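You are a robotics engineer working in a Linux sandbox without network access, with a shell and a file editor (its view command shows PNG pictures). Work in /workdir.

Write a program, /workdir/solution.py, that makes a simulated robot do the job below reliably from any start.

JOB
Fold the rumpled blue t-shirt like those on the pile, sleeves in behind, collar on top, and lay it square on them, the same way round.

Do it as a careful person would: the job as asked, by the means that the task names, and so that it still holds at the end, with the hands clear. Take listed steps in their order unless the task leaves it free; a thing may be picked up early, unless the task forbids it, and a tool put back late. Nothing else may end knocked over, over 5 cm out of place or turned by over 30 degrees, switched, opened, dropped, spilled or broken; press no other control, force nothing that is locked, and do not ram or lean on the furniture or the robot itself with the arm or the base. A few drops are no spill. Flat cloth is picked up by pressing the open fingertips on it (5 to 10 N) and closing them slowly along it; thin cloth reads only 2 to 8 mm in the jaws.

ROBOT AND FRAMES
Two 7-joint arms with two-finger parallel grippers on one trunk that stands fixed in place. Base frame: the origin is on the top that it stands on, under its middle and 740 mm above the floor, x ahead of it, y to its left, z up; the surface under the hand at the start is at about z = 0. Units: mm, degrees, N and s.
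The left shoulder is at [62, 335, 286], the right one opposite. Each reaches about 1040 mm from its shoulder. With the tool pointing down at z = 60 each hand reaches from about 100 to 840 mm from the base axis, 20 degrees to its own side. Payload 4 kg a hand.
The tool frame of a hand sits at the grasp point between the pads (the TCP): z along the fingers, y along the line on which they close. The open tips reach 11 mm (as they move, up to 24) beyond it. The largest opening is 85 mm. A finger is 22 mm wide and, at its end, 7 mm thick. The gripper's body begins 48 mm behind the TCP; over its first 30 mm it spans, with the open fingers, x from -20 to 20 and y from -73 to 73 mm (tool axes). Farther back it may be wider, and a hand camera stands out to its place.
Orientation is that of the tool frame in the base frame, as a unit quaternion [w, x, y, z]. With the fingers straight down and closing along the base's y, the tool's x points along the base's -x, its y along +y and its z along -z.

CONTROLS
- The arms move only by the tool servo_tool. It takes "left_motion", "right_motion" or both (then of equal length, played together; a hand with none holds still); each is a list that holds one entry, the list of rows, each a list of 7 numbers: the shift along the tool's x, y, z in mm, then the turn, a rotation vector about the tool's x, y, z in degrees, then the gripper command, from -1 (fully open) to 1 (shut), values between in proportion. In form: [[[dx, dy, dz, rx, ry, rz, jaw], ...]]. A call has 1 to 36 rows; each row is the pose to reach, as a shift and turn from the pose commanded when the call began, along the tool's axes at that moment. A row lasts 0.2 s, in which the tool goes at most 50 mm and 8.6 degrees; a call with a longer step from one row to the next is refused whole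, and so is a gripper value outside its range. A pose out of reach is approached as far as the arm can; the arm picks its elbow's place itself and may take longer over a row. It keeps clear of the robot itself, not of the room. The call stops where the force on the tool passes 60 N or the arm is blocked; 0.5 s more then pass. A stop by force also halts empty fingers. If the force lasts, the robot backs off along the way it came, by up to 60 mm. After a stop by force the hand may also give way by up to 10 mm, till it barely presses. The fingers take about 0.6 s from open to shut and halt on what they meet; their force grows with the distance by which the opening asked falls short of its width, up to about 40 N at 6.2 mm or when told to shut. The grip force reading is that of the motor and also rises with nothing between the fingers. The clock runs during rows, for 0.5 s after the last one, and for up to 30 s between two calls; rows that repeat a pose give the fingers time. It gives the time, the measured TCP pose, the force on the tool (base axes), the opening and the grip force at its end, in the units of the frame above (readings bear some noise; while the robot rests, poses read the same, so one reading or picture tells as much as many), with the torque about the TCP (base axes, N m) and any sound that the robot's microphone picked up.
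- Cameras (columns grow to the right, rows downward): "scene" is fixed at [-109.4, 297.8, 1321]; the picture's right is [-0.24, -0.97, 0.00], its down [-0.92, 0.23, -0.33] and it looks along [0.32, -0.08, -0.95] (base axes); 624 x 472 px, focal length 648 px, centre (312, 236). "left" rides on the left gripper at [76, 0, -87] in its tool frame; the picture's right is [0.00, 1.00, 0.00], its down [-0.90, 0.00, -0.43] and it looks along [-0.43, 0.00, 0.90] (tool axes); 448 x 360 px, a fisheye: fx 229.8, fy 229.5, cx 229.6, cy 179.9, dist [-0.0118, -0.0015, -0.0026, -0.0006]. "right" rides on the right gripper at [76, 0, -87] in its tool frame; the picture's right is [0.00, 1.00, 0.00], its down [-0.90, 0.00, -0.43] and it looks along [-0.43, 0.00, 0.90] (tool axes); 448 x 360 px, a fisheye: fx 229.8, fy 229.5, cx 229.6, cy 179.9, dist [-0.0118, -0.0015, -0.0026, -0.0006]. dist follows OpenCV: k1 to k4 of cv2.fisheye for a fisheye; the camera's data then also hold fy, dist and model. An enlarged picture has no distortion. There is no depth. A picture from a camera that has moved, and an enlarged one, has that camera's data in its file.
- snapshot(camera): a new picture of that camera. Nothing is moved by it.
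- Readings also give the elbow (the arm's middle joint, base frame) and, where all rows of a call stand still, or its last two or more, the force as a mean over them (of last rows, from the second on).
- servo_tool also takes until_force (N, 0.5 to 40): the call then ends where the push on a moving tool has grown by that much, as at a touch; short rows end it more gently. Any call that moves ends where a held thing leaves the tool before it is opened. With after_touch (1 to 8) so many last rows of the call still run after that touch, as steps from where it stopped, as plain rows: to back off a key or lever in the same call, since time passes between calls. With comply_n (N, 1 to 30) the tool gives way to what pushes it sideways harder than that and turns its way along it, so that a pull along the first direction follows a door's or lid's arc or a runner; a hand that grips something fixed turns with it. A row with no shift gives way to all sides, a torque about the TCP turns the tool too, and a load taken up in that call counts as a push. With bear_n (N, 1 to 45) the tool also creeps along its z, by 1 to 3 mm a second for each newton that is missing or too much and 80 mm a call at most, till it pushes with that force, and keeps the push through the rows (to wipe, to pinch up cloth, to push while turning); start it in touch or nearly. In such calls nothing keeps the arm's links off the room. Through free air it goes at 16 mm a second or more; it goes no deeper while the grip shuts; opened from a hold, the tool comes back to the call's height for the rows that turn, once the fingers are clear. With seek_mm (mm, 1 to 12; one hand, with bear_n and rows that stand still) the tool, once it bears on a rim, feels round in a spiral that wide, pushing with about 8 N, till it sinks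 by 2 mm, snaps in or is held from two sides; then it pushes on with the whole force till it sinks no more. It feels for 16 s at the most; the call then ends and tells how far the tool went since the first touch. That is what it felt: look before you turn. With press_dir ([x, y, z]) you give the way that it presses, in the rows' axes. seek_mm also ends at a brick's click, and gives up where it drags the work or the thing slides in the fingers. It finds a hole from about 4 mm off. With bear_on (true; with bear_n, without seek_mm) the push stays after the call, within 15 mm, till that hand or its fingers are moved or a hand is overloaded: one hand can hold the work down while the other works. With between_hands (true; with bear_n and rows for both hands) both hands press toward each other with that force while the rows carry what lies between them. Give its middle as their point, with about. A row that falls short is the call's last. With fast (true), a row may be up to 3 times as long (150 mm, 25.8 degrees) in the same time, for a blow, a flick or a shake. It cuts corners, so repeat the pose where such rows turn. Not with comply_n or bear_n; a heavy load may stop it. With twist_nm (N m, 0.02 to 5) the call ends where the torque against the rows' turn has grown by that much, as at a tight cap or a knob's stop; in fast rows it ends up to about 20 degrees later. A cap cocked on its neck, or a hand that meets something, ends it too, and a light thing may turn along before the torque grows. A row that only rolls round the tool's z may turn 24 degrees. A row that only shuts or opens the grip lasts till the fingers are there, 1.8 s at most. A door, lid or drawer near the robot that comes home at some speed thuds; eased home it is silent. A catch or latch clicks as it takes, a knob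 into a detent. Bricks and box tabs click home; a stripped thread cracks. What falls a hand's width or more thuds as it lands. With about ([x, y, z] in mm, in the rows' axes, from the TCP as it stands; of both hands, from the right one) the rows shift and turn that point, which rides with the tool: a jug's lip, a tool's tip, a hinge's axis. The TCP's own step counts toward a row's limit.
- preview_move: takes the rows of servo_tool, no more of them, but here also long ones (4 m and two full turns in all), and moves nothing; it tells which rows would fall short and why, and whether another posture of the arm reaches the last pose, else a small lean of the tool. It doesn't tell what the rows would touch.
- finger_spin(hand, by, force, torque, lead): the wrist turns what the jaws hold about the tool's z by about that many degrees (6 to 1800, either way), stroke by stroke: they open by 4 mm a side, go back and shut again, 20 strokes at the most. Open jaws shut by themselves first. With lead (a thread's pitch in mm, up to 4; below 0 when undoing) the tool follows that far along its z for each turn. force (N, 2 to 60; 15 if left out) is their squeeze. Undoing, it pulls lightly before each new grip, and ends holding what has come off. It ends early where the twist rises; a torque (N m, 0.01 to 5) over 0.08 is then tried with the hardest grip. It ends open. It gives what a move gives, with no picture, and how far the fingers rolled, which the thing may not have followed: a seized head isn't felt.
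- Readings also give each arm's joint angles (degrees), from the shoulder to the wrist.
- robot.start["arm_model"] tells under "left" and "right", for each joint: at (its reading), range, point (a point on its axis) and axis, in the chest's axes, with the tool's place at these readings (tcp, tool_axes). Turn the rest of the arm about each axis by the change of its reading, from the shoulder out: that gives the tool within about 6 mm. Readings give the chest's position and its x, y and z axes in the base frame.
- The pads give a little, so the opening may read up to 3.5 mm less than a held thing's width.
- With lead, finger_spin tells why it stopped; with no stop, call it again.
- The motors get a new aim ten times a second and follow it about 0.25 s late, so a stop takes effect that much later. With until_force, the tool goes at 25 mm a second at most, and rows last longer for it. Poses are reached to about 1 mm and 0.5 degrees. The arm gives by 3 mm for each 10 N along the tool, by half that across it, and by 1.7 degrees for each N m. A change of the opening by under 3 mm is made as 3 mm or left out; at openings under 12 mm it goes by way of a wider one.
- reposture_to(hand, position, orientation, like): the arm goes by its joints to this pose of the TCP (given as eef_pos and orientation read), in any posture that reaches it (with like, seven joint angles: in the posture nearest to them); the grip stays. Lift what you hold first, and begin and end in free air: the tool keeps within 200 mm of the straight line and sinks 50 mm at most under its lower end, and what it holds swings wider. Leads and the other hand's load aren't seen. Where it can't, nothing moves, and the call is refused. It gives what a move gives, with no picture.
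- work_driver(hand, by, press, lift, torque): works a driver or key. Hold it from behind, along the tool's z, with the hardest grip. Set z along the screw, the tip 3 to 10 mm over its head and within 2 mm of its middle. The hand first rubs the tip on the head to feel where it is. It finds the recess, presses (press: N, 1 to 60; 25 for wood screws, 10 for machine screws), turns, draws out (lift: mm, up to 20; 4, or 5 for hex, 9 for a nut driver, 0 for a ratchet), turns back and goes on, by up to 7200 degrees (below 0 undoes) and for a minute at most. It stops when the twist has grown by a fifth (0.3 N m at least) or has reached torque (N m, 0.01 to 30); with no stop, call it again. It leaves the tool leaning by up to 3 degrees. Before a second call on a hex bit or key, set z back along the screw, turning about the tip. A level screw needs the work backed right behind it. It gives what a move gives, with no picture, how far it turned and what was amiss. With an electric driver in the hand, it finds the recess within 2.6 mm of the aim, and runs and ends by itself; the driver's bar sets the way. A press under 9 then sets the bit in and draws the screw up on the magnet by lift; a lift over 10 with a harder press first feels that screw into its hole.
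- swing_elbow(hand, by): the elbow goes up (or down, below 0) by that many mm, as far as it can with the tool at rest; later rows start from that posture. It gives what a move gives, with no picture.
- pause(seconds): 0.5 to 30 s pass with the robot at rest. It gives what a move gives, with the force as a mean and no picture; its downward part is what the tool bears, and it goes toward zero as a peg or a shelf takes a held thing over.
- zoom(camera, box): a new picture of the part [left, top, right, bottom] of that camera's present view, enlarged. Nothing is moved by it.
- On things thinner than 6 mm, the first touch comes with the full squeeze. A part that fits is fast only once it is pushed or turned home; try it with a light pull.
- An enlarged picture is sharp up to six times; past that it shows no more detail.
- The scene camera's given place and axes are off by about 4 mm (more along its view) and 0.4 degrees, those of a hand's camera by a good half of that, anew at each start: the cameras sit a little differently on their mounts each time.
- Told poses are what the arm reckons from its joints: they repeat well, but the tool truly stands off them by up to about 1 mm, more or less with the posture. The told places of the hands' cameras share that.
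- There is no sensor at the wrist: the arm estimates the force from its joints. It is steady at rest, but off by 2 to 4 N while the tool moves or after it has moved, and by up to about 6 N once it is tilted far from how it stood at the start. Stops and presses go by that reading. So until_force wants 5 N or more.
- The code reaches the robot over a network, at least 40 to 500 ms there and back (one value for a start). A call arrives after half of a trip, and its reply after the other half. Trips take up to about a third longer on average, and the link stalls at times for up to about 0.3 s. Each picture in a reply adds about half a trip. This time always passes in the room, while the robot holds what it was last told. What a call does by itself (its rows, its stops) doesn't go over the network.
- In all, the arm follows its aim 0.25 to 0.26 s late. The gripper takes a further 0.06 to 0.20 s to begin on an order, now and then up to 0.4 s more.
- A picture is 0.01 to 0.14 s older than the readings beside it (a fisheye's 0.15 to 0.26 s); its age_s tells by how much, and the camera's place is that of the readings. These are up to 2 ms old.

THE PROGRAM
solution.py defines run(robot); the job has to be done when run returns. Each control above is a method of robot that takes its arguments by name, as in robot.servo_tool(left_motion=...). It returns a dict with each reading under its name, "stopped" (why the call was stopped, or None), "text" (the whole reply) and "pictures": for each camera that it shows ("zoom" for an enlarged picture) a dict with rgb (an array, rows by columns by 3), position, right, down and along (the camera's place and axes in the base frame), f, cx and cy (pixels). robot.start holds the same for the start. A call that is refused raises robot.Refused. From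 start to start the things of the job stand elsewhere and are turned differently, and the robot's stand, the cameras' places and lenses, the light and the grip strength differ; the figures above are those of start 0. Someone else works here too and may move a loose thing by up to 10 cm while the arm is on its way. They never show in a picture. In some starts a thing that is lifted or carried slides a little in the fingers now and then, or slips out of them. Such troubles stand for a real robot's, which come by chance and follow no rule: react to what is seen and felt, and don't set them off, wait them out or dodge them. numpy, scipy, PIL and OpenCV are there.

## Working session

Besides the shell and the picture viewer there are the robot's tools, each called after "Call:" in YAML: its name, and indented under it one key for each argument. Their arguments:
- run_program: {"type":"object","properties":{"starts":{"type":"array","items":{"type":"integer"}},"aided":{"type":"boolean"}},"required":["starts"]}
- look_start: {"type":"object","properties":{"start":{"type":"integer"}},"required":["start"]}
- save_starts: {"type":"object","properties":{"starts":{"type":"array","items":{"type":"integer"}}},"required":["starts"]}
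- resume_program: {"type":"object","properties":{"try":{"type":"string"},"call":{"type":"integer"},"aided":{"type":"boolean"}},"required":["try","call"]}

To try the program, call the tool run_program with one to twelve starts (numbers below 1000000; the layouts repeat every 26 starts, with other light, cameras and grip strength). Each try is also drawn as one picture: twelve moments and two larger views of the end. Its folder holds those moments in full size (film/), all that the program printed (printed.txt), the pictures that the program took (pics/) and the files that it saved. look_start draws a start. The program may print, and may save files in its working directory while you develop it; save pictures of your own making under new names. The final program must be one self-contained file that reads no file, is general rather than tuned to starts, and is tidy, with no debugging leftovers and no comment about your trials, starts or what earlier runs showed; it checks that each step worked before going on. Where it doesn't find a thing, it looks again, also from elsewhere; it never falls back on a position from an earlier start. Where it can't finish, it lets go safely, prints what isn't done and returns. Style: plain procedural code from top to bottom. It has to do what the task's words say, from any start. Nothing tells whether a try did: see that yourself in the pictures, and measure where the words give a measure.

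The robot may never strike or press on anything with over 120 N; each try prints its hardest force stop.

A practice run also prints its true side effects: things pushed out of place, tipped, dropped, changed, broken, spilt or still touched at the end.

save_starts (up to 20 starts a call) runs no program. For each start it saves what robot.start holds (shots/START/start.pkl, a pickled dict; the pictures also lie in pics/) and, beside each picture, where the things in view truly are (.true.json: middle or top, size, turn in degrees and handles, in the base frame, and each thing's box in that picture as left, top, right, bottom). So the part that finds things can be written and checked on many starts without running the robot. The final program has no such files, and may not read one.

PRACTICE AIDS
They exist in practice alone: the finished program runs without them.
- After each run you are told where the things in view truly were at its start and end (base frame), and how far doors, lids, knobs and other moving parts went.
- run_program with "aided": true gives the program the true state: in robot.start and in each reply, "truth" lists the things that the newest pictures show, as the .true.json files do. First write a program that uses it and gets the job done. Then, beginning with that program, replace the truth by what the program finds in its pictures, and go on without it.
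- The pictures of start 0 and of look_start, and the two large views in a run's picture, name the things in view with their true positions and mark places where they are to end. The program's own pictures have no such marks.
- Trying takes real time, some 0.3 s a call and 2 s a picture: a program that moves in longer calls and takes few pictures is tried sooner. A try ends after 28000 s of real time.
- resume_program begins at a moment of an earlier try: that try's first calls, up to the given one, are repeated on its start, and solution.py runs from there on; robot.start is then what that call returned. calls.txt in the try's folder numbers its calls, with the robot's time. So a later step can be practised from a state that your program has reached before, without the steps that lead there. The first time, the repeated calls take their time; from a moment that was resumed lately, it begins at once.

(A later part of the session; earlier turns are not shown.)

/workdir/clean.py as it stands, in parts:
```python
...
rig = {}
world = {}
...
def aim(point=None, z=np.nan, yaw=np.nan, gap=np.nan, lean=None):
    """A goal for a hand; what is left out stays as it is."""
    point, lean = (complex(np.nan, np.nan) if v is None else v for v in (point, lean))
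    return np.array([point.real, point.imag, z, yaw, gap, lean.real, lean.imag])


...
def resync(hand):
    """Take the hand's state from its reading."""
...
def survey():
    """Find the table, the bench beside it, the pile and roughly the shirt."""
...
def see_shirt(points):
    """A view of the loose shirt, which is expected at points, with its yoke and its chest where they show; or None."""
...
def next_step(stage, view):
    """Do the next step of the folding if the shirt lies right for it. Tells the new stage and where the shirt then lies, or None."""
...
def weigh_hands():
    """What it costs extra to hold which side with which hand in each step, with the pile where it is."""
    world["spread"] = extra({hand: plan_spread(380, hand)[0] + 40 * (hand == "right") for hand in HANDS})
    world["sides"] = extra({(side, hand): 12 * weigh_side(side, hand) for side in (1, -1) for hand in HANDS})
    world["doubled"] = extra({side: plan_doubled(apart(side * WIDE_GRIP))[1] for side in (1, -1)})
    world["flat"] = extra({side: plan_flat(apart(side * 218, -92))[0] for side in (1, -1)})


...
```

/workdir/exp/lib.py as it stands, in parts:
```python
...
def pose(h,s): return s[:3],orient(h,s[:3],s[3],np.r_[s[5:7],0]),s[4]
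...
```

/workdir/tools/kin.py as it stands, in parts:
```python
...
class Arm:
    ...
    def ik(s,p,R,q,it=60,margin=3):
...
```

```bash
cd /workdir && cat > /tmp/replay.py <<'EOF'
import sys, glob, json, pickle, cv2, numpy as np, importlib
sys.path[:0] = ['/workdir', '/workdir/tools']
from scipy.spatial.transform import Rotation as Rot
from kin import Arm
H=('left','right')
def load(p):
    d = json.load(open(p[:-4]+'.json')); d = {k:(np.array(v) if isinstance(v,list) and k!='dist' else v) for k,v in d.items()}
    d['rgb'] = cv2.imread(p)[:,:,::-1].copy(); return d
class Refused(Exception): pass
class Robot:
    Refused=Refused
    def __init__(s, folder, start):
        s.start=pickle.load(open(f'/workdir/shots/{start%26}/start.pkl','rb')); s.r=dict(s.start)
        s.pics=[p for p in sorted(glob.glob(folder+'/pics/*.png')) if '000_' not in p]; s.k=0
        s.arm={h:Arm(s.start,h) for h in H}; s.q={h:np.array(s.start[h+'_joint angles'],float) for h in H}; s.gap={h:85 for h in H}
        s.pose={h:(np.array(s.r[h+'_eef_pos'],float),Rot.from_quat(np.roll(s.r[h+'_orientation'],-1))) for h in H}; s.loud=False; s.track=[]
    def reply(s,dt,stopped=None):
        s.r['t']=round(s.r['t']+dt,1); s.r['stopped']=stopped; s.r['text']=''
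        for h in H:
            s.r[h+'_eef_pos']=s.pose[h][0].tolist(); s.r[h+'_orientation']=np.roll(s.pose[h][1].as_quat(),1).tolist(); s.r[h+'_joint angles']=s.q[h].tolist()
            s.r[h+'_opening']=5.5 if s.gap[h]<1 else round(s.gap[h],1)
        return dict(s.r)
    def servo_tool(s,fast=False,bear_n=None,until_force=None,**kw):
        rows={h:np.array(kw[h+'_motion'][0]) for h in H if h+'_motion' in kw}; p0=dict(s.pose); n=len(list(rows.values())[0])
        if s.loud: print('call',n,'rows','fast'*fast,bear_n,until_force)
        for i in range(n):
            line=''
            for h in rows:
                s.pose[h]=(p0[h][0]+p0[h][1].apply(rows[h][i,:3]),p0[h][1]*Rot.from_rotvec(rows[h][i,3:6],degrees=True)); s.gap[h]=(1-rows[h][i,6])*42.5
                s.q[h],e=s.arm[h].ik(s.pose[h][0],s.pose[h][1].as_matrix(),s.q[h],it=12,margin=1)
                line+=f' {h[0]}{np.round(s.pose[h][0]).astype(int).tolist()} J{np.round(s.q[h]).astype(int).tolist()} e{e*300:.0f}'
            s.track.append({h:(s.pose[h],s.q[h].copy()) for h in H})
            if s.loud: print('  ',i,line.replace(', ',','))
        return s.reply(0.2*n+0.8)
    def pause(s,seconds): return s.reply(seconds)
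    def reposture_to(s,hand,position,orientation,like=None):
        s.pose[hand]=(np.array(position),Rot.from_quat(np.roll(orientation,-1))); s.q[hand]=s.arm[hand].ik(position,s.pose[hand][1].as_matrix(),like)[0]
        if s.loud: print('reposture',hand,np.round(s.q[hand]))
        return s.reply(4)
    def snapshot(s,camera):
        p=s.pics[s.k]; s.k+=1; d=load(p)
        print('snap',camera,p.split('/')[-1],np.round(d['position']-(s.pose[camera][0]+s.pose[camera][1].apply([76,0,-87]))))
        return {'pictures':{camera:d}}
def setup(S,robot):
    S.rig.clear(); S.world.clear()
    S.rig.update(robot=robot, began=0, reading=robot.start, state={}, sent={}, base={}, gates=[], dazzled=dict.fromkeys(H, False))
    S.world.update(bench=((5000, 1), 0, 0), heap=True, missed=[])
    for hand in H:
        base = np.add(robot.start["arm_model"][hand]["point"][0], robot.start["chest position"])
        S.rig["base"][hand], S.rig["state"][hand] = complex(*base[:2]), S.aim(yaw=0, gap=85)
        S.resync(hand)
if __name__=='__main__':
    S=importlib.import_module(sys.argv[1])
    r=Robot('/workdir/runs/021_start104',104); setup(S,r)
    S.survey(); S.weigh_hands(); print({k:S.world[k] for k in ('pile','table','bench','sides')})
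    r.k=[i for i,p in enumerate(r.pics) if '096_' in p][0]
    view=S.see_shirt(np.array([200+0j,300+200j]))
    print(view['yoke'],view['chest'])
    o=S.side_options
    def so(*a,**k):
        c=o(*a,**k); print(c); return c
    S.side_options=so
    of=S.pinch
    def pinch(*a,**k): r.loud=True; return of(*a,**k)
    S.pinch=pinch
    print(S.next_step('doubled',view))
EOF
python3 /tmp/replay.py final_v1 2>&1 | cut -c1-200
```

```text
snap left 006_left.png [-0. -0.  1.]
snap right 007_right.png [-1. -1. -1.]
snap left 009_left.png [-3. -1. -0.]
snap right 010_right.png [-2. -0. -1.]
snap left 013_left.png [1. 0. 1.]
snap right 014_right.png [ 0. -1.  0.]
snap right 016_right.png [ 1. -1. -0.]
snap right 018_right.png [ 1. -2. -0.]
{'pile': (np.complex128(-114.60008080950368-356.47790896269976j), np.complex128(0.63742398974869-0.7705132427757891j)), 'table': ((np.complex128(134.35028842544403-21.213203435596434j), np.complex128(
snap left 096_right.png [228.  73.   7.]
(np.complex128(520.7873358947409+247.11569071411333j), np.complex128(0.7114490138560002+0.7027377091561737j)) (np.complex128(519.3644683220655+249.90704993214467j), np.complex128(0.7229936448486057+0.
snap right 101_right.png [ 0. -1.  1.]
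{(1, 'left'): np.float64(2.7268674663277293), (1, 'right'): np.float64(1910.8342118797036), (-1, 'left'): np.float64(368.3881913166437), (-1, 'right'): np.float64(2511.695037681749)}
call 26 rows fast None None
   0  l[358,488,416] J[-31,3,-3,83,0,93,-3] e0 r[426,-497,416] J[-27,12,-4,72,1,95,8] e0
   1  l[361,475,407] J[-30,3,-4,85,0,92,-6] e0 r[443,-462,407] J[-24,13,-7,74,2,94,15] e0
   2  l[364,463,399] J[-28,3,-5,87,0,90,-9] e0 r[456,-426,399] J[-22,13,-11,75,2,92,22] e0
   3  l[366,451,390] J[-27,2,-6,89,0,89,-12] e0 r[466,-388,390] J[-19,14,-14,76,3,91,29] e0
   4  l[368,438,382] J[-26,2,-7,91,0,87,-15] e0 r[473,-349,382] J[-16,15,-18,77,4,90,36] e0
   5  l[369,426,373] J[-25,2,-8,93,0,86,-18] e0 r[475,-309,373] J[-13,15,-21,77,6,88,43] e0
   6  l[370,414,365] J[-24,1,-9,94,0,84,-21] e0 r[474,-269,365] J[-10,16,-25,78,7,87,50] e0
   7  l[370,402,357] J[-23,1,-10,96,0,83,-24] e0 r[469,-230,357] J[-7,17,-28,79,8,86,57] e0
   8  l[370,389,348] J[-22,1,-11,98,0,81,-27] e0 r[460,-190,348] J[-4,18,-32,80,10,85,64] e0
   9  l[370,377,340] J[-21,1,-12,100,0,79,-30] e0 r[447,-152,340] J[0,19,-36,81,11,83,70] e0
   10  l[369,366,331] J[-20,1,-13,101,0,78,-34] e0 r[431,-114,331] J[3,21,-39,82,13,82,77] e0
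   11  l[367,354,323] J[-18,1,-14,103,0,76,-37] e0 r[410,-78,323] J[7,22,-43,82,15,81,83] e0
   12  l[365,342,315] J[-17,1,-15,105,0,75,-40] e0 r[387,-44,315] J[10,24,-46,83,17,81,89] e0
   13  l[363,331,306] J[-16,1,-16,106,0,73,-43] e0 r[360,-13,306] J[14,25,-50,84,19,80,95] e0
   14  l[360,320,298] J[-15,1,-17,108,0,72,-46] e0 r[330,17,298] J[18,27,-53,84,22,79,101] e0
   15  l[357,309,289] J[-14,1,-18,109,0,70,-49] e0 r[297,43,289] J[22,29,-56,85,24,79,107] e0
   16  l[353,298,281] J[-13,1,-19,111,0,68,-52] e0 r[262,66,281] J[27,31,-59,85,27,79,113] e0
   17  l[349,288,272] J[-12,1,-20,112,0,67,-55] e0 r[224,86,272] J[31,33,-62,86,29,78,119] e0
   18  l[344,277,264] J[-11,1,-21,114,1,65,-58] e0 r[184,102,264] J[36,35,-64,87,32,78,125] e0
   19  l[344,277,207] J[-10,6,-22,121,3,53,-61] e0 r[184,102,207] J[37,38,-61,93,35,70,122] e0
   20  l[344,277,151] J[-8,13,-21,127,7,41,-66] e0 r[184,102,151] J[39,42,-58,98,40,63,118] e0
   21  l[344,277,94] J[-4,21,-18,132,14,29,-72] e0 r[184,102,94] J[41,47,-53,102,45,56,114] e0
   22  l[344,277,67] J[-1,26,-15,134,17,23,-75] e0 r[184,102,67] J[43,49,-51,103,48,52,112] e0
   23  l[344,277,40] J[2,30,-11,135,20,16,-78] e0 r[184,102,40] J[44,51,-48,104,51,49,110] e0
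   24  l[344,277,34] J[3,31,-10,135,21,15,-79] e0 r[184,102,34] J[44,52,-48,104,51,48,109] e0
   25  l[344,277,27] J[3,32,-9,135,21,13,-79] e0 r[184,102,27] J[45,53,-47,104,52,48,109] e0
call 6 rows  10 None
   0  l[344,277,27] J[3,32,-9,135,21,13,-79] e0 r[184,102,27] J[45,53,-47,104,52,48,109] e0
   1  l[344,277,27] J[3,32,-9,135,21,13,-79] e0 r[184,102,27] J[45,53,-47,104,52,48,109] e0
   2  l[344,277,27] J[3,32,-9,135,21,13,-79] e0 r[184,102,27] J[45,53,-47,104,52,48,109] e0
   3  l[344,277,27] J[3,32,-9,135,21,13,-79] e0 r[184,102,27] J[45,53,-47,104,52,48,109] e0
   4  l[344,277,27] J[3,32,-9,135,21,13,-79] e0 r[184,102,27] J[45,53,-47,104,52,48,109] e0
   5  l[344,277,27] J[3,32,-9,135,21,13,-79] e0 r[184,102,27] J[45,53,-47,104,52,48,109] e0
call 11 rows fast None None
   0  l[344,277,56] J[0,27,-14,134,19,20,-77] e0 r[184,102,56] J[43,50,-50,103,49,51,111] e0
   1  l[344,277,84] J[-4,23,-18,133,16,26,-74] e0 r[184,102,84] J[42,48,-52,102,46,54,113] e0
   2  l[361,262,137] J[-7,17,-24,125,11,39,-72] e0 r[200,88,137] J[38,42,-56,101,42,61,118] e0
   3  l[377,247,190] J[-7,13,-26,117,7,51,-70] e0 r[216,73,190] J[33,37,-60,98,38,67,123] e0
   4  l[394,232,243] J[-6,11,-27,108,6,62,-70] e0 r[231,58,243] J[30,32,-63,95,35,74,127] e0
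   5  l[410,217,296] J[-5,11,-27,98,5,73,-71] e0 r[246,43,296] J[27,27,-65,91,33,81,131] e0
   6  l[426,202,350] J[-3,12,-28,86,6,83,-73] e0 r[261,29,349] J[26,23,-65,85,34,89,135] e0
   7  l[443,187,403] J[0,15,-28,73,7,93,-75] e0 r[275,13,401] J[21,16,-68,83,34,90,140] e0
   8  l[459,172,456] J[4,19,-29,58,9,104,-77] e0 r[288,-3,453] J[18,11,-68,80,36,93,144] e0
   9  l[472,159,509] J[5,17,-29,52,10,104,-77] e0 r[302,-20,505] J[1,-3,-67,81,25,83,160] e0
   10  l[485,145,561] J[7,16,-29,44,11,104,-77] e0 r[316,-37,556] J[2,-15,-49,82,13,73,174] e0
call 3 rows  None 6
   0  l[488,148,561] J[6,16,-29,44,11,104,-77] e0 r[313,-40,556] J[3,-15,-49,82,13,74,174] e0
   1  l[491,151,561] J[6,16,-29,44,11,104,-76] e0 r[311,-43,556] J[4,-16,-47,82,13,75,174] e0
   2  l[493,154,561] J[6,17,-29,43,11,104,-76] e0 r[308,-46,556] J[5,-16,-46,83,13,75,174] e0
call 36 rows  None None
   0  l[478,136,560] J[7,15,-30,45,11,104,-76] e0 r[287,-56,556] J[9,-15,-42,79,9,81,174] e0
   1  l[463,119,559] J[9,15,-31,46,11,104,-77] e0 r[267,-66,557] J[9,-14,-41,75,6,89,173] e0
   2  l[448,100,558] J[11,15,-32,46,11,104,-77] e0 r[247,-76,557] J[9,-13,-39,72,2,96,172] e0
   3  l[432,82,558] J[13,14,-33,47,11,104,-78] e0 r[226,-86,557] J[9,-12,-38,70,-2,102,170] e0
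   4  l[415,62,557] J[16,14,-34,47,11,105,-79] e0 r[205,-97,557] J[9,-15,-31,71,-10,104,172] e0
   5  l[391,35,555] J[20,14,-35,48,12,104,-81] e0 r[174,-113,555] J[9,-19,-24,75,-17,107,172] e0
   6  l[363,3,554] J[24,15,-37,48,13,104,-83] e0 r[137,-130,554] J[9,-24,-19,78,-21,110,170] e0
   7  l[335,-29,553] J[30,16,-39,47,14,104,-85] e0 r[102,-147,552] J[10,-29,-13,81,-25,113,168] e0
   8  l[307,-61,551] J[36,18,-40,45,16,105,-86] e0 r[69,-162,550] J[16,-31,-10,82,-26,116,161] e0
   9  l[271,-73,551] J[39,17,-41,46,16,105,-89] e0 r[31,-164,550] J[29,-32,-9,83,-27,115,146] e0
   10  l[233,-85,551] J[43,16,-42,47,15,105,-91] e0 r[-10,-163,550] J[36,-31,-12,82,-29,116,132] e0
   11  l[194,-98,551] J[47,16,-44,47,16,105,-94] e0 r[-50,-163,551] J[44,-30,-18,80,-29,116,116] e0
   12  l[155,-111,551] J[52,17,-45,47,17,105,-96] e0 r[-92,-162,551] J[45,-29,-25,78,-31,116,104] e0
   13  l[116,-123,551] J[57,18,-46,46,18,105,-99] e0 r[-133,-162,551] J[45,-27,-34,74,-33,116,91] e0
   14  l[77,-136,551] J[64,19,-47,44,20,105,-102] e0 r[-174,-161,551] J[42,-26,-44,70,-34,116,80] e0
   15  l[37,-149,551] J[70,21,-47,42,21,106,-104] e0 r[-214,-161,551] J[37,-26,-53,66,-37,116,71] e0
   16  l[0,-161,551] J[71,22,-49,42,19,103,-105] e0 r[-253,-161,551] J[31,-26,-62,61,-39,116,63] e0
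   17  l[-38,-174,551] J[75,26,-50,37,18,104,-106] e0 r[-292,-162,551] J[25,-26,-71,56,-42,116,54] e0
   18  l[-45,-187,554] J[74,26,-51,39,17,100,-101] e0 r[-297,-151,555] J[22,-27,-72,55,-43,116,49] e0
   19  l[-54,-199,558] J[73,26,-53,40,18,96,-96] e0 r[-300,-140,559] J[20,-27,-73,54,-45,116,44] e0
   20  l[-61,-207,560] J[69,23,-55,46,16,88,-92] e0 r[-301,-132,562] J[19,-27,-72,54,-46,115,41] e0
   21  l[-68,-214,561] J[63,20,-58,54,14,78,-88] e0 r[-302,-126,565] J[18,-27,-71,54,-47,115,38] e0
   22  l[-75,-220,563] J[57,17,-60,61,11,69,-83] e0 r[-302,-120,567] J[18,-27,-70,54,-48,114,35] e0
   23  l[-83,-226,564] J[53,15,-63,67,9,60,-79] e0 r[-302,-113,569] J[17,-27,-70,54,-49,114,33] e0
   24  l[-92,-234,565] J[49,14,-65,72,8,51,-74] e0 r[-301,-106,572] J[16,-27,-69,55,-50,113,29] e0
   25  l[-105,-244,568] J[47,14,-68,75,7,45,-69] e0 r[-300,-99,576] J[17,-27,-67,55,-51,112,25] e0
   26  l[-119,-253,571] J[47,14,-69,78,8,38,-65] e0 r[-298,-92,580] J[16,-27,-66,55,-52,112,21] e0
   27  l[-134,-261,573] J[48,15,-69,80,11,32,-63] e0 r[-295,-85,584] J[14,-27,-66,54,-53,112,16] e0
   28  l[-134,-261,573] J[48,15,-69,80,11,32,-63] e0 r[-295,-85,584] J[14,-27,-66,54,-53,112,16] e0
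   29  l[-134,-261,573] J[48,15,-69,80,11,32,-63] e0 r[-295,-85,584] J[14,-27,-66,54,-53,112,16] e0
   30  l[-134,-261,573] J[48,15,-69,80,11,32,-63] e0 r[-295,-85,584] J[14,-27,-66,54,-53,112,16] e0
   31  l[-134,-261,573] J[48,15,-69,80,11,32,-63] e0 r[-295,-85,584] J[14,-27,-66,54,-53,112,16] e0
   32  l[-134,-261,573] J[48,15,-69,80,11,32,-63] e0 r[-295,-85,584] J[14,-27,-66,54,-53,112,16] e0
   33  l[-134,-261,573] J[48,15,-69,80,11,32,-63] e0 r[-295,-85,584] J[14,-27,-66,54,-53,112,16] e0
   34  l[-134,-261,573] J[48,15,-69,80,11,32,-63] e0 r[-295,-85,584] J[14,-27,-66,54,-53,112,16] e0
   35  l[-134,-261,573] J[48,15,-69,80,11,32,-63] e0 r[-295,-85,584] J[14,-27,-66,54,-53,112,16] e0
call 2 rows  None None
   0  l[-134,-261,573] J[48,15,-69,80,11,32,-63] e0 r[-295,-85,584] J[14,-27,-66,54,-53,112,16] e0
   1  l[-134,-261,573] J[48,15,-69,80,11,32,-63] e0 r[-295,-85,584] J[14,-27,-66,54,-53,112,16] e0
call 27 rows  None None
   0  l[-134,-263,566] J[53,17,-67,75,13,40,-64] e0 r[-295,-85,575] J[15,-28,-65,56,-52,111,17] e0
   1  l[-134,-264,559] J[59,21,-64,68,15,50,-65] e0 r[-295,-85,566] J[18,-29,-64,59,-52,110,18] e0
   2  l[-134,-266,551] J[63,24,-63,62,16,58,-65] e0 r[-295,-85,556] J[19,-30,-63,61,-51,109,19] e0
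   3  l[-135,-266,527] J[65,24,-61,64,18,57,-67] e0 r[-296,-84,532] J[17,-31,-65,64,-51,109,21] e0
   4  l[-153,-281,503] J[70,26,-58,65,21,55,-69] e0 r[-315,-99,509] J[19,-35,-65,66,-51,108,20] e0
   5  l[-173,-295,479] J[76,28,-54,65,26,53,-73] e0 r[-336,-113,485] J[17,-37,-69,64,-52,110,17] e0
   6  l[-192,-310,455] J[80,30,-51,67,29,48,-76] e0 r[-356,-127,461] J[15,-40,-72,62,-53,113,14] e0
   7  l[-210,-325,430] J[81,33,-51,68,29,44,-77] e0 r[-377,-141,438] J[13,-44,-75,59,-54,115,11] e0
   8  l[-225,-338,407] J[78,35,-51,75,29,31,-78] e0 r[-394,-154,416] J[13,-46,-77,59,-56,115,9] e0
   9  l[-240,-351,384] J[76,38,-53,79,30,20,-77] e0 r[-410,-166,395] J[15,-48,-77,61,-57,113,7] e0
   10  l[-257,-366,360] J[76,45,-56,77,29,19,-74] e0 r[-428,-182,371] J[19,-50,-77,66,-59,108,7] e0
   11  l[-276,-382,335] J[78,50,-56,73,30,19,-73] e0 r[-446,-197,347] J[24,-53,-76,70,-61,104,6] e0
   12  l[-258,-367,315] J[78,48,-55,75,30,22,-74] e0 r[-428,-181,325] J[22,-54,-77,75,-60,103,10] e0
   13  l[-240,-352,295] J[78,47,-53,75,29,28,-74] e0 r[-409,-165,302] J[22,-54,-77,80,-60,100,15] e0
   14  l[-222,-337,274] J[77,46,-52,77,29,30,-74] e0 r[-391,-149,280] J[20,-55,-78,85,-60,98,20] e0
   15  l[-204,-322,253] J[77,45,-50,79,30,33,-75] e0 r[-372,-133,258] J[19,-56,-79,88,-59,96,24] e0
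   16  l[-186,-307,232] J[77,45,-49,81,30,34,-75] e0 r[-354,-118,236] J[17,-57,-80,92,-59,93,28] e0
   17  l[-169,-292,210] J[77,44,-47,82,31,37,-76] e0 r[-335,-102,214] J[15,-58,-81,95,-60,91,33] e0
   18  l[-150,-277,189] J[77,43,-45,87,32,34,-77] e0 r[-317,-85,192] J[10,-59,-84,96,-59,91,36] e0
   19  l[-132,-261,167] J[77,43,-43,91,34,33,-78] e0 r[-298,-69,170] J[6,-60,-87,98,-60,89,40] e0
   20  l[-114,-246,145] J[77,43,-42,93,34,34,-79] e0 r[-279,-53,147] J[4,-61,-88,101,-62,86,45] e0
   21  l[-96,-232,124] J[77,43,-40,95,35,34,-79] e0 r[-260,-37,125] J[0,-63,-90,103,-63,84,50] e0
   22  l[-78,-216,102] J[77,44,-38,97,36,33,-79] e0 r[-241,-22,103] J[-3,-64,-92,105,-65,81,54] e0
   23  l[-73,-212,95] J[78,44,-37,97,37,35,-80] e0 r[-236,-17,96] J[-4,-64,-93,106,-66,80,55] e0
   24  l[-67,-208,87] J[77,45,-37,97,37,35,-80] e0 r[-230,-12,88] J[-5,-65,-94,106,-67,80,57] e0
   25  l[-67,-208,87] J[77,45,-37,97,37,35,-80] e0 r[-230,-12,88] J[-5,-65,-94,106,-67,80,57] e0
   26  l[-67,-208,87] J[77,45,-37,97,37,35,-80] e0 r[-230,-12,88] J[-5,-65,-94,106,-67,80,57] e0
call 5 rows fast None None
   0  l[-65,-204,105] J[76,43,-39,97,36,37,-79] e0 r[-230,-12,106] J[-5,-63,-92,105,-65,81,56] e0
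   1  l[-62,-200,123] J[75,41,-40,97,34,39,-78] e0 r[-230,-12,125] J[-5,-62,-91,104,-63,83,55] e0
   2  l[-60,-196,140] J[73,39,-42,97,33,41,-76] e0 r[-230,-12,143] J[-4,-60,-89,103,-61,84,54] e0
   3  l[-62,-196,180] J[78,37,-41,90,32,53,-77] e0 r[-230,-13,182] J[-2,-58,-86,99,-57,87,50] e0
   4  l[-62,-196,223] J[75,33,-44,89,29,55,-74] e0 r[-230,-13,224] J[-1,-55,-82,95,-53,91,48] e0
('piled', None)
```

```bash
cd /workdir && sed -n 163,185p runs/019_start78/log.txt | cut -c1-330; echo; grep -h "OFF.*\['" runs/0{17,18,19,20}_start*/log.txt | sed 's/.*\[.\(.*\)/\1/' | sed 's/[0-9.]\+/N/g' | cut -c1-190 | sort | uniq -c | sort -rn | head -20
```

```text
  91 t 288.7 real 4663  l[-216,-328,421] f[-2,3,-3] o4.3 J[83,31,-44,70,22,39,-76] r[-394,-159,417] f[4,-1,0] o3.6 J[14,-35,-100,60,-38,104,1]
   OFF left [-146,-129,334] 36.9 ['left hand out of reach, approached as far as the arm can: row 8 (row 8: the arm would meet the other arm; short by 17.0 mm and 2.0 degrees)']
   OFF right [-161,-146,329] 4.1 ['left hand out of reach, approached as far as the arm can: row 8 (row 8: the arm would meet the other arm; short by 17.0 mm and 2.0 degrees)']
  92 t 294.4 real 4874  l[-70,-203,86] f[0,-1,0] o36.0 J[81,45,-33,94,30,39,-78] r[-230,-10,90] f[1,1,2] o36.4 J[-8,-46,-115,112,-55,51,51]
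   OFF right [2,4,2] 0.2 []
   turns [114,227,127]
  93 t 296.5 real 4915  l[-64,-193,223] f[1,-1,0] o36.0 J[76,33,-41,88,24,55,-73] r[-230,-15,224] f[0,1,-1] o36.4 J[-3,-38,-106,96,-36,73,35]
  94 t 301.5 real 4924  l[307,-67,422] f[0,-1,0] o36.0 J[56,22,-4,58,2,100,-79] r[71,-155,424] f[0,-1,0] o36.8 J[22,45,-145,99,28,117,37]
  95 t 307.6 real 4936  l[403,433,420] f[0,-3,1] o78.0 J[0,6,19,80,-2,94,-9] r[-56,-549,422] f[0,1,1] o76.0 J[-175,46,-133,92,36,117,-49]
   OFF left [49,-67,-4] 1.5 ['right hand out of reach, approached as far as the arm can: row 22 (row 22: joint 1, 6 at its end (1 is at the shoulder); short by 17.0 mm and 6.0 degrees)']
   OFF right [128,-130,-2] 61.0 ['right hand out of reach, approached as far as the arm can: row 22 (row 22: joint 1, 6 at its end (1 is at the shoulder); short by 17.0 mm and 6.0 degrees)']
  96 t 309.9 real 4940  l[393,450,424] f[1,-1,0] o78.0 J[-2,5,20,80,-2,95,-7] r[-58,-548,420] f[1,-1,1] o79.9 J[-176,46,-133,92,36,117,-49]
   OFF left [39,-50,0] 1.1 ['right hand out of reach, approached as far as the arm can: row 1 (row 1: joint 1, 6 at its end (1 is at the shoulder); short by 58.0 mm and 19.0 degrees)']
   OFF right [126,-129,-4] 60.0 ['right hand out of reach, approached as far as the arm can: row 1 (row 1: joint 1, 6 at its end (1 is at the shoulder); short by 58.0 mm and 19.0 degrees)']
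REFUSED row 1 steps farther than a row can; nothing moved
  97 t 311.7 real 4943  l[393,450,424] f[1,-1,0] o78.0 J[-2,5,20,80,-2,95,-7] r[-58,-548,420] f[1,-1,1] o79.9 J[-176,46,-133,92,36,117,-49]
   OFF left [39,-50,0] 1.1 []
   OFF right [126,-129,-4] 60.0 []
  98 t 314.1 real 4946  l[407,530,423] f[0,-2,0] o78.0 J[-32,12,-2,71,0,96,0] r[-58,-548,420] f[1,-1,1] o79.9 J[-176,46,-133,92,36,117,-49]
  99 t 321.5 real 4956  l[407,530,424] f[0,-2,0] o78.0 J[-32,12,-2,71,0,96,0] r[407,-530,424] f[2,0,0] o79.9 J[-32,12,-3,71,1,97,0]
  100 t 324.7 real 4960  l[354,500,425] f[0,-2,0] o85.3 J[-32,4,-2,81,0,95,0] r[-184,-417,422] f[-1,1,1] o84.8 J[-95,-15,48,93,11,97,-17]
  101 snap right
print [-111,-347]@-49.6 140 0.86

     44 right hand out of reach, approached as far as the arm can: row N (row N: joint N at its end (N is at the shoulder); short by N mm and N degrees)']
     18 left hand out of reach, approached as far as the arm can: row N (row N: the arm would meet the other arm; short by N mm and N degrees)']
      9 right hand out of reach, approached as far as the arm can: row N (row N: joint N, N at its end (N is at the shoulder); short by N mm and N degrees)']
      8 left hand out of reach, approached as far as the arm can: row N (row N: joint N, N at its end (N is at the shoulder); short by N mm and N degrees)']
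      4 stopped in row N (right hand): the arm was blocked; the commanded pose is now the measured one']
      4 stopped in row N (left hand): the force on the tool passed its limit at N N (the readings are from after the stop); the commanded pose is now the measured one']
      2 stopped in row N (right hand): the held thing left the tool; the commanded pose is now the measured one']
      2 stopped in row N (right hand): the force on the tool passed its limit at N N (the readings are from after the stop); the commanded pose is now the measured one']
      1 stopped in row N (left hand): the force on the tool passed its limit at N N (the readings are from after the stop) (hand on the other arm); the commanded pose is now the measured one']
```

```bash
cd /workdir && for f in runs/017_start26 runs/017_start29 runs/017_start35 runs/017_start47 runs/018_start55 runs/018_start61 runs/019_start76 runs/019_start81 runs/019_start92 runs/020_start73; do echo "=== $f"; awk '/^side fold/{p=1} /^final|^VERDICT|^Traceback/{p=0} p' $f/log.txt | grep -v turns | awk '/^taut/{q=1} q' | cut -c1-300 | head -16; done
```

```text
=== runs/017_start26
taut 251 from 243, grips 244
  71 t 217.0 real 2176  l[-124,-245,574] f[-2,2,-1] o5.3 J[48,27,-79,65,10,56,113] r[-305,-80,581] f[2,-2,0] o4.4 J[3,-24,-87,44,-45,115,-129]
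   OFF right [0,5,0] 0.8 []
  72 t 218.6 real 2202  l[-135,-252,576] f[-1,2,-2] o5.3 J[45,29,-83,70,10,48,118] r[-304,-78,584] f[2,-2,0] o4.4 J[4,-24,-86,45,-45,114,-129]
  73 snap scene
  74 t 226.8 real 2352  l[-72,-198,89] f[-1,1,-1] o35.6 J[77,45,-39,97,38,37,98] r[-237,-9,89] f[0,0,0] o36.3 J[-7,-56,-105,105,-60,69,-88]
  75 t 228.8 real 2375  l[-66,-187,226] f[0,0,0] o35.6 J[74,34,-47,88,30,58,104] r[-237,-11,226] f[0,1,1] o36.3 J[-1,-47,-94,94,-45,82,-98]
  76 t 233.8 real 2381  l[307,-67,425] f[0,1,0] o35.6 J[46,24,-21,56,8,101,100] r[71,-151,425] f[-1,0,0] o36.3 J[65,-19,-12,99,-4,99,-19]
  77 t 238.8 real 2387  l[353,501,425] f[0,0,1] o85.1 J[-5,3,28,82,-2,95,3] r[-184,-418,424] f[0,0,0] o85.1 J[-41,-45,46,93,35,118,-65]
  78 snap right
print [-109,-346]@-49.0 140 0.85
  79 snap scene
   past 1 wall 0 [-26,-23,-17,-11,1,-6,-10,-13,-13,-14,-13,-12,-6,0,-7,-14,-18,-22]
   past 1j wall 0 [-58,-13,-5,-3,-2,1,4,3,5,5,5,5,7,6,6,5,5,8,8,10,9,9,6]
   past -1 wall 0 [3,2,-3,-9,-9,-10,-10,-11,-9,-8,-6,-9,-7,-9,-11,-12,-15,-19]
   past (-0-1j) wall 3 [-60,-4,8,14,14,8,-2,-1,1,3,4,6,7,9,9,11,11,10,10,13,15,13,-24]
=== runs/017_start29
taut 243 from 234, grips 235
   steered 8 ['[-29,0]', '[9,9]']
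  90 t 244.3 real 2829  l[-71,-186,566] f[-2,3,-2] o6.0 J[74,24,-44,39,6,96,95] r[-292,-89,558] f[3,-3,-1] o4.5 J[7,-23,-87,51,-40,113,-127]
   OFF right [0,5,-7] 0.6 []
  91 t 246.5 real 2868  l[-126,-191,583] f[-4,4,-1] o6.0 J[58,22,-58,54,-9,76,125] r[-281,-14,585] f[1,-4,0] o4.5 J[0,-29,-84,41,-37,110,-127]
   OFF left [0,0,4] 0.4 []
  92 snap scene
  93 t 253.2 real 2993  l[-57,-142,87] f[-2,2,0] o35.5 J[80,40,-30,102,21,38,114] r[-208,53,89] f[1,1,-1] o36.5 J[-11,-62,-104,96,-53,68,-92]
  94 t 254.9 real 3015  l[-52,-138,224] f[0,2,0] o35.5 J[86,28,-24,89,11,62,117] r[-216,44,224] f[0,0,0] o36.5 J[-2,-49,-92,95,-44,73,-96]
  95 t 260.1 real 3022  l[304,-69,425] f[0,0,0] o35.5 J[57,22,-2,58,0,100,101] r[75,-153,424] f[0,0,-1] o36.5 J[66,-19,-11,99,-3,99,-17]
  96 t 265.0 real 3029  l[353,500,423] f[0,1,0] o84.8 J[12,3,46,83,-3,95,4] r[-197,-375,424] f[2,-1,0] o84.8 J[-51,-45,46,93,35,117,-65]
  97 snap right
print [-116,-308]@-57.0 140 0.86
  98 snap scene
   past 1 wall 0 [-29,-21,-13,-11,-16,-20,-22,-23,-21,-20,-18,-10,-13,-19,-20,-24,-26,-35]
   past 1j wall 0 [-60,-45,-18,-14,-12,-7,-5,-4,-5,-3,-2,0,2,0,2,4,4,5,6,7,6,4,0]
=== runs/017_start35
taut 239 from 230, grips 231
  70 t 209.3 real 2081  l[-164,-227,568] f[1,3,1] o3.6 J[52,29,-73,65,-6,57,108] r[-357,-99,571] f[1,0,3] o4.0 J[32,-19,-69,73,-55,88,-131]
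   OFF right [0,2,-5] 0.2 []
  71 t 210.9 real 2112  l[-181,-233,570] f[0,2,-1] o3.6 J[50,32,-76,68,-7,51,114] r[-365,-94,579] f[1,-2,1] o4.0 J[32,-19,-70,74,-58,87,-135]
  72 snap scene
  73 t 218.3 real 2248  l[-128,-162,85] f[0,0,0] o36.4 J[78,45,-37,99,16,32,104] r[-316,-13,88] f[0,0,2] o36.0 J[-6,-59,-106,96,-64,75,-106]
  74 t 220.9 real 2279  l[-113,-155,220] f[0,-1,-1] o36.4 J[76,30,-41,94,14,49,101] r[-312,-12,224] f[1,0,2] o36.0 J[-6,-49,-100,84,-52,89,-115]
  75 t 225.8 real 2286  l[300,-69,423] f[1,0,0] o36.4 J[46,23,-23,58,10,100,98] r[77,-152,425] f[0,1,2] o36.0 J[64,-19,-11,99,-4,99,-39]
  76 t 230.6 real 2293  l[354,501,427] f[1,-1,-1] o85.2 J[-6,3,26,82,-1,95,2] r[-197,-376,424] f[0,0,2] o85.2 J[-51,-45,46,92,35,118,-35]
  77 snap right
print [-139,-334]@-41.5 140 0.83
  78 snap scene
   past 1 wall 0 [-48,-38,-31,-21,-14,-20,-22,-25,-25,-24,-20,-18,-11,-18,-24,-30,-33,-39]
   past 1j wall 0 [-60,-60,-18,-4,-1,2,3,3,3,4,1,0,-1,0,-1,1,-2,-2,-3,0,-3,-3,-5]
   past -1 wall 0 [-15,3,16,20,22,27,28,34,45,58,68,70,70,70,70,70,70,-18]
   past (-0-1j) wall 1 [-21,-7,-5,-6,-7,-7,-7,-8,-8,-7,-7,-7,-6,-6,-7,-8,-7,-7,-6,-6,-8,-24,-53]
=== runs/017_start47
taut 245 from 237, grips 236
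  74 t 212.6 real 2178  l[-227,99,585] f[2,2,0] o5.2 J[28,-18,-69,57,-32,109,27] r[-34,236,572] f[-3,-3,1] o6.8 J[59,18,-56,57,15,72,-70]
   OFF right [3,3,-8] 0.8 []
  75 snap scene
   steered 5 ['[-13,-13]', '[2,19]']
  76 t 223.0 real 2365  l[-173,20,88] f[-1,1,1] o36.0 J[-18,-36,-134,115,-29,40,43] r[24,172,88] f[0,0,0] o36.4 J[68,46,-42,95,37,50,-85]
   OFF right [4,3,0] 0.4 []
  77 t 224.9 real 2383  l[-179,24,225] f[-1,0,1] o36.0 J[-8,-25,-122,103,-16,63,32] r[26,170,224] f[0,-1,-1] o36.4 J[66,36,-48,84,28,69,-79]
  78 t 228.8 real 2389  l[74,153,424] f[-1,0,1] o36.0 J[8,39,-142,99,25,111,52] r[305,68,424] f[0,0,0] o36.4 J[40,26,-36,55,15,103,-88]
  79 t 234.9 real 2396  l[-115,588,425] f[0,1,0] o78.0 J[-176,45,-123,84,42,117,-63] r[408,-422,426] f[1,-1,0] o75.6 J[-31,7,-19,77,3,96,-16]
   OFF left [160,199,1] 72.2 ['left hand out of reach, approached as far as the arm can: row 24 (row 24: joint 1, 6 at its end (1 is at the shoulder); short by 13.0 mm and 3.0 degrees)']
   OFF right [54,78,2] 2.2 ['left hand out of reach, approached as far as the arm can: row 24 (row 24: joint 1, 6 at its end (1 is at the shoulder); short by 13.0 mm and 3.0 degrees)']
  80 t 242.1 real 2403  l[406,530,425] f[-2,0,0] o78.0 J[-34,12,-5,71,1,97,-1] r[409,-422,426] f[1,-1,0] o75.6 J[-31,7,-19,77,3,96,-16]
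  81 t 243.7 real 2405  l[406,530,424] f[-2,0,0] o78.0 J[-34,12,-5,71,1,97,-1] r[406,-530,424] f[0,2,0] o75.6 J[-33,12,-3,72,1,96,0]
  82 t 247.2 real 2409  l[-274,386,421] f[-1,0,-1] o84.8 J[-111,5,67,83,-5,95,-23] r[355,-500,424] f[1,0,0] o85.2 J[-33,4,-3,81,0,95,0]
   OFF left [0,-3,-3] 0.6 []
=== runs/018_start55
taut 223 from 216, grips 213
  71 t 235.3 real 3121  l[-130,-178,579] f[1,0,-2] o6.8 J[62,25,-53,50,-16,84,125] r[-275,-15,583] f[2,-1,-1] o3.7 J[0,-28,-86,41,-34,110,-128]
  72 t 238.2 real 3163  l[-129,-178,579] f[1,0,-2] o6.8 J[62,25,-53,50,-16,84,125] r[-275,-15,584] f[0,-1,-1] o3.7 J[0,-28,-86,42,-34,110,-128]
  73 snap left
  74 snap right
  75 t 246.5 real 3340  l[-65,-123,88] f[1,0,2] o35.6 J[86,38,-23,103,12,39,121] r[-202,49,87] f[1,0,1] o35.6 J[-12,-59,-108,96,-49,66,-90]
  76 t 248.5 real 3375  l[-60,-122,225] f[0,-1,1] o35.6 J[92,26,-16,89,4,65,116] r[-210,42,222] f[0,1,-3] o35.6 J[-2,-48,-95,94,-40,72,-95]
  77 t 254.2 real 3384  l[293,-71,425] f[-1,-1,1] o35.6 J[62,21,4,59,-2,100,97] r[85,-147,426] f[0,1,-2] o35.6 J[63,-17,-12,98,-3,99,-11]
  78 t 262.3 real 3395  l[353,501,426] f[0,-1,2] o84.3 J[18,4,52,82,-2,95,4] r[-197,-374,426] f[1,0,0] o85.2 J[-52,-45,46,92,35,117,-65]
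  79 snap right
print [-87,-302]@-55.0 140 0.88
  80 snap scene
   past 1 wall 0 [-33,-24,-16,-8,-5,-7,-12,-11,-14,-22,-23,-18,-15,-27,-30,-32,-34,-36]
   past 1j wall 0 [-60,-60,-13,-4,-2,-1,8,9,8,10,11,12,9,10,7,9,11,13,14,16,15,14,9]
   past -1 wall 0 [-3,-8,-5,-10,-12,-10,-8,-3,-1,5,10,14,19,24,29,18,-15,-18]
   past (-0-1j) wall 6 [-36,-10,-9,-8,-8,-7,-7,-8,-7,-7,-7,-6,-5,-4,-3,-3,-1,1,0,2,2,-1,-26]
=== runs/018_start61
taut 235 from 222, grips 226
  111 t 348.2 real 3996  l[-177,-234,572] f[2,1,-1] o5.2 J[60,20,-62,66,0,53,-74] r[-366,-104,586] f[4,-3,-2] o6.0 J[12,-26,-84,46,-49,107,15]
   OFF left [1,-1,-4] 0.7 []
  112 snap left
  113 snap right
  114 t 356.5 real 4193  l[-123,-171,87] f[1,-2,0] o36.0 J[76,47,-42,98,24,35,-84] r[-314,-23,90] f[0,-1,-1] o36.0 J[-3,-60,-106,95,-60,74,50]
  115 t 358.6 real 4216  l[-108,-164,223] f[0,-1,-1] o36.0 J[72,33,-48,91,19,53,-84] r[-314,-23,226] f[0,-2,-1] o36.0 J[-1,-50,-98,84,-49,87,43]
  116 t 363.2 real 4222  l[299,-72,422] f[-1,1,0] o36.0 J[50,22,-16,58,6,100,-81] r[78,-151,425] f[-1,-3,0] o36.0 J[65,-19,-11,99,-3,99,121]
  117 t 370.1 real 4231  l[356,498,419] f[0,-1,0] o83.2 J[-18,4,13,82,-1,94,1] r[-198,-376,426] f[1,-2,-1] o85.2 J[-68,-33,53,92,27,107,-15]
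   OFF left [1,-2,-5] 0.4 []
  118 snap right
print [-129,-332]@-36.0 140 0.91
  119 snap scene
   past 1 wall 0 [-18,-11,-4,4,-5,-8,-13,-12,-15,-14,-11,-8,-2,-11,-17,-23,-29,-31]
   past 1j wall 0 [-60,-46,-2,2,1,4,4,5,4,3,1,0,-1,0,-3,-2,-3,-4,-3,-2,-4,-2,1]
   past -1 wall 0 [-8,-6,-5,-7,-9,-11,-12,-13,-11,-12,-9,-8,-7,-2,5,12,14,3]
=== runs/019_start76
taut 228 from 223, grips 228
  70 t 211.2 real 2805  l[-210,105,584] f[-1,2,-4] o4.5 J[31,-19,-64,58,-32,111,7] r[-98,281,576] f[0,-8,-2] o4.5 J[57,14,-59,75,16,39,-53]
  71 t 212.8 real 2834  l[-210,105,584] f[-1,2,-4] o4.5 J[31,-19,-64,58,-32,111,7] r[-98,281,576] f[0,-8,-2] o4.5 J[57,14,-59,75,16,39,-53]
  72 snap left
  73 snap right
   steered 5 ['[8,-13]', '[-28,15]']
  74 t 222.2 real 3097  l[-128,66,87] f[0,1,0] o36.0 J[3,-41,-112,130,-45,34,34] r[-15,251,87] f[-3,-1,2] o36.0 J[83,42,-28,102,65,27,-54]
  75 t 224.3 real 3135  l[-133,74,223] f[0,2,-1] o36.0 J[10,-28,-94,114,-26,65,25] r[-15,229,224] f[0,-2,-1] o36.0 J[65,34,-52,93,42,48,-28]
  76 t 228.4 real 3144  l[82,148,424] f[0,0,0] o36.4 J[20,46,-144,98,28,117,36] r[298,71,425] f[1,-2,0] o36.0 J[43,24,-29,58,12,100,-39]
  77 t 233.9 real 3154  l[-52,546,424] f[0,0,-1] o77.3 J[-175,45,-134,92,35,117,-44] r[414,-415,425] f[2,-1,0] o75.9 J[-17,7,-3,77,0,96,-6]
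   OFF left [144,171,0] 76.3 ['left hand out of reach, approached as far as the arm can: row 22 (row 22: joint 1, 6 at its end (1 is at the shoulder); short by 28.0 mm and 9.0 degrees)']
   OFF right [59,85,1] 10.8 ['left hand out of reach, approached as far as the arm can: row 22 (row 22: joint 1, 6 at its end (1 is at the shoulder); short by 28.0 mm and 9.0 degrees)']
  78 t 234.7 real 3155  l[-53,546,424] f[0,1,-2] o77.3 J[-175,45,-134,92,35,118,-44] r[414,-415,424] f[0,-2,1] o75.9 J[-16,7,-3,78,0,95,-6]
   OFF left [143,171,0] 76.4 ['left hand out of reach, approached as far as the arm can: row 1 (row 1: joint 1, 6 at its end (1 is at the shoulder); short by 24.0 mm and 8.0 degrees)']
   OFF right [59,85,0] 10.8 ['left hand out of reach, approached as far as the arm can: row 1 (row 1: joint 1, 6 at its end (1 is at the shoulder); short by 24.0 mm and 8.0 degrees)']
  79 t 236.0 real 3157  l[-53,546,424] f[0,2,-2] o77.3 J[-176,45,-134,93,35,117,-44] r[403,-433,424] f[0,-1,1] o79.1 J[-18,6,-2,78,0,96,-4]
=== runs/019_start81
taut 706 from 605, grips 2
  129 t 367.6 real 5486  l[189,567,64] f[0,0,1] o36.4 J[-40,25,28,139,-32,22,83] r[65,-130,64] f[0,1,0] o36.4 J[76,26,-16,139,14,28,-69]
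  130 t 369.6 real 5526  l[187,566,225] f[-2,0,-1] o36.4 J[-18,-1,43,124,1,56,47] r[65,-123,224] f[-2,1,2] o36.4 J[65,-7,-21,129,-3,58,-49]
  131 t 372.0 real 5565  l[357,280,423] f[-1,0,1] o85.1 J[14,-2,4,87,0,95,0] r[353,-502,426] f[1,0,-1] o85.1 J[6,3,40,82,-2,95,3]
  132 snap left
yoke [282,486]@44.3 miss 8.7 next 9.8 filled 0.93 dip 4 chord 144 [[-19,-143],[-19,140]] 0
  133 snap scene
  134 t 375.6 real 5620  l[357,280,423] f[-2,0,1] o85.1 J[13,-2,4,87,0,95,0] r[406,-530,424] f[-1,1,0] o85.1 J[-31,12,-2,71,1,97,0]
   sleeve 1 6.8 hem 5.3
   sleeve -1 6.7 hem 5.3
   apex
   option left False 1 [50,-125] False 550
   option right False 1 [50,-125] False 631
   option left [455,228] 0 [440,230] True 440
   option right [455,228] 0 [440,230] True 394
corner right [440,230] sleeve left True
=== runs/019_start92
taut 215 from 204, grips 205
  74 t 224.1 real 3199  l[-129,-177,575] f[-5,3,2] o6.1 J[51,26,-62,59,-21,76,112] r[-305,-58,582] f[2,-5,-2] o4.0 J[15,-16,-82,64,-49,97,-137]
   OFF right [2,4,0] 0.4 []
  75 t 226.5 real 3249  l[-129,-178,574] f[-5,2,2] o6.1 J[51,26,-62,59,-21,76,112] r[-306,-62,582] f[2,-4,-1] o4.0 J[18,-16,-80,64,-48,96,-137]
  76 snap left
  77 snap right
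   steered 11 ['[-43,-13]', '[-39,-3]']
  78 t 234.9 real 3491  l[-88,-101,86] f[0,0,2] o36.0 J[82,40,-28,102,9,42,104] r[-271,29,90] f[-1,-1,-1] o36.0 J[-12,-59,-109,93,-57,73,-105]
  79 t 237.5 real 3525  l[-80,-103,221] f[0,0,1] o36.0 J[84,27,-29,92,8,63,101] r[-272,28,225] f[0,-2,-1] o36.0 J[-7,-49,-99,86,-47,83,-112]
  80 t 241.9 real 3533  l[292,-73,423] f[0,0,-1] o36.0 J[59,22,-1,57,0,101,79] r[85,-148,424] f[-2,-1,0] o36.0 J[64,-20,-16,100,0,97,-43]
  81 t 249.5 real 3544  l[352,501,423] f[0,-1,0] o85.3 J[10,3,44,83,-2,95,4] r[-318,-396,425] f[0,-1,0] o85.3 J[-46,-26,91,76,28,102,-57]
  82 snap right
print [-54,-275]@-35.1 140 0.88
  83 snap scene
   past 1 wall 0 [-50,-43,-39,-27,-29,-36,-38,-40,-41,-43,-39,-33,-32,-37,-33,-34,-41,-60]
   past 1j wall 0 [-60,-60,-36,-24,-16,-5,-1,4,8,7,9,7,5,4,2,1,2,1,2,1,2,4,8]
=== runs/020_start73
taut 250 from 231, grips 238
   steered 5 ['[-8,4]', '[-10,8]']
  78 t 242.8 real 2457  l[-239,81,586] f[3,3,-4] o3.6 J[30,-16,-67,62,-37,103,-133] r[-49,221,579] f[-2,-1,-1] o5.2 J[62,20,-59,51,17,80,-74]
  79 snap left
  80 snap right
  81 t 250.7 real 2635  l[-190,4,89] f[0,-1,0] o36.4 J[-11,-56,-116,95,-34,69,-108] r[16,160,86] f[0,2,1] o35.6 J[68,44,-41,98,35,46,-86]
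  82 t 252.6 real 2670  l[-202,5,226] f[-1,0,-1] o36.4 J[-2,-36,-105,99,-30,69,-107] r[19,156,223] f[0,2,0] o35.6 J[66,34,-46,87,26,67,-80]
  83 t 257.4 real 2676  l[70,152,426] f[0,0,0] o36.4 J[22,43,-143,98,27,117,-113] r[308,67,423] f[-1,2,1] o35.6 J[41,26,-33,55,14,103,-87]
  84 t 265.4 real 2687  l[406,530,424] f[1,0,0] o36.4 J[-33,12,-4,71,1,96,0] r[308,67,423] f[-1,2,1] o35.6 J[41,26,-33,55,14,103,-86]
  85 t 267.3 real 2690  l[355,500,424] f[0,-1,-1] o84.8 J[-34,4,-4,81,0,95,0] r[126,44,422] f[0,2,1] o85.2 J[42,15,-53,74,12,97,-42]
  86 snap right
print [-330,40]@-136.5 140 0.87
  87 snap scene
   past 1 wall 0 [-26,-22,-24,-22,-22,-28,-30,-31,-31,-30,-29,-24,-46,-60,-60,-60,-60,-60]
   past 1j wall 14 [-60,-60,-60,-60,-60,-60,-60,-35,0,1,5,4,4,6,4,5,6,3,6,6,11,10,11]
   past -1 wall 7 [-10,5,4,5,6,7,8,7,8,9,8,8,7,6,6,5,-9,-13]
```

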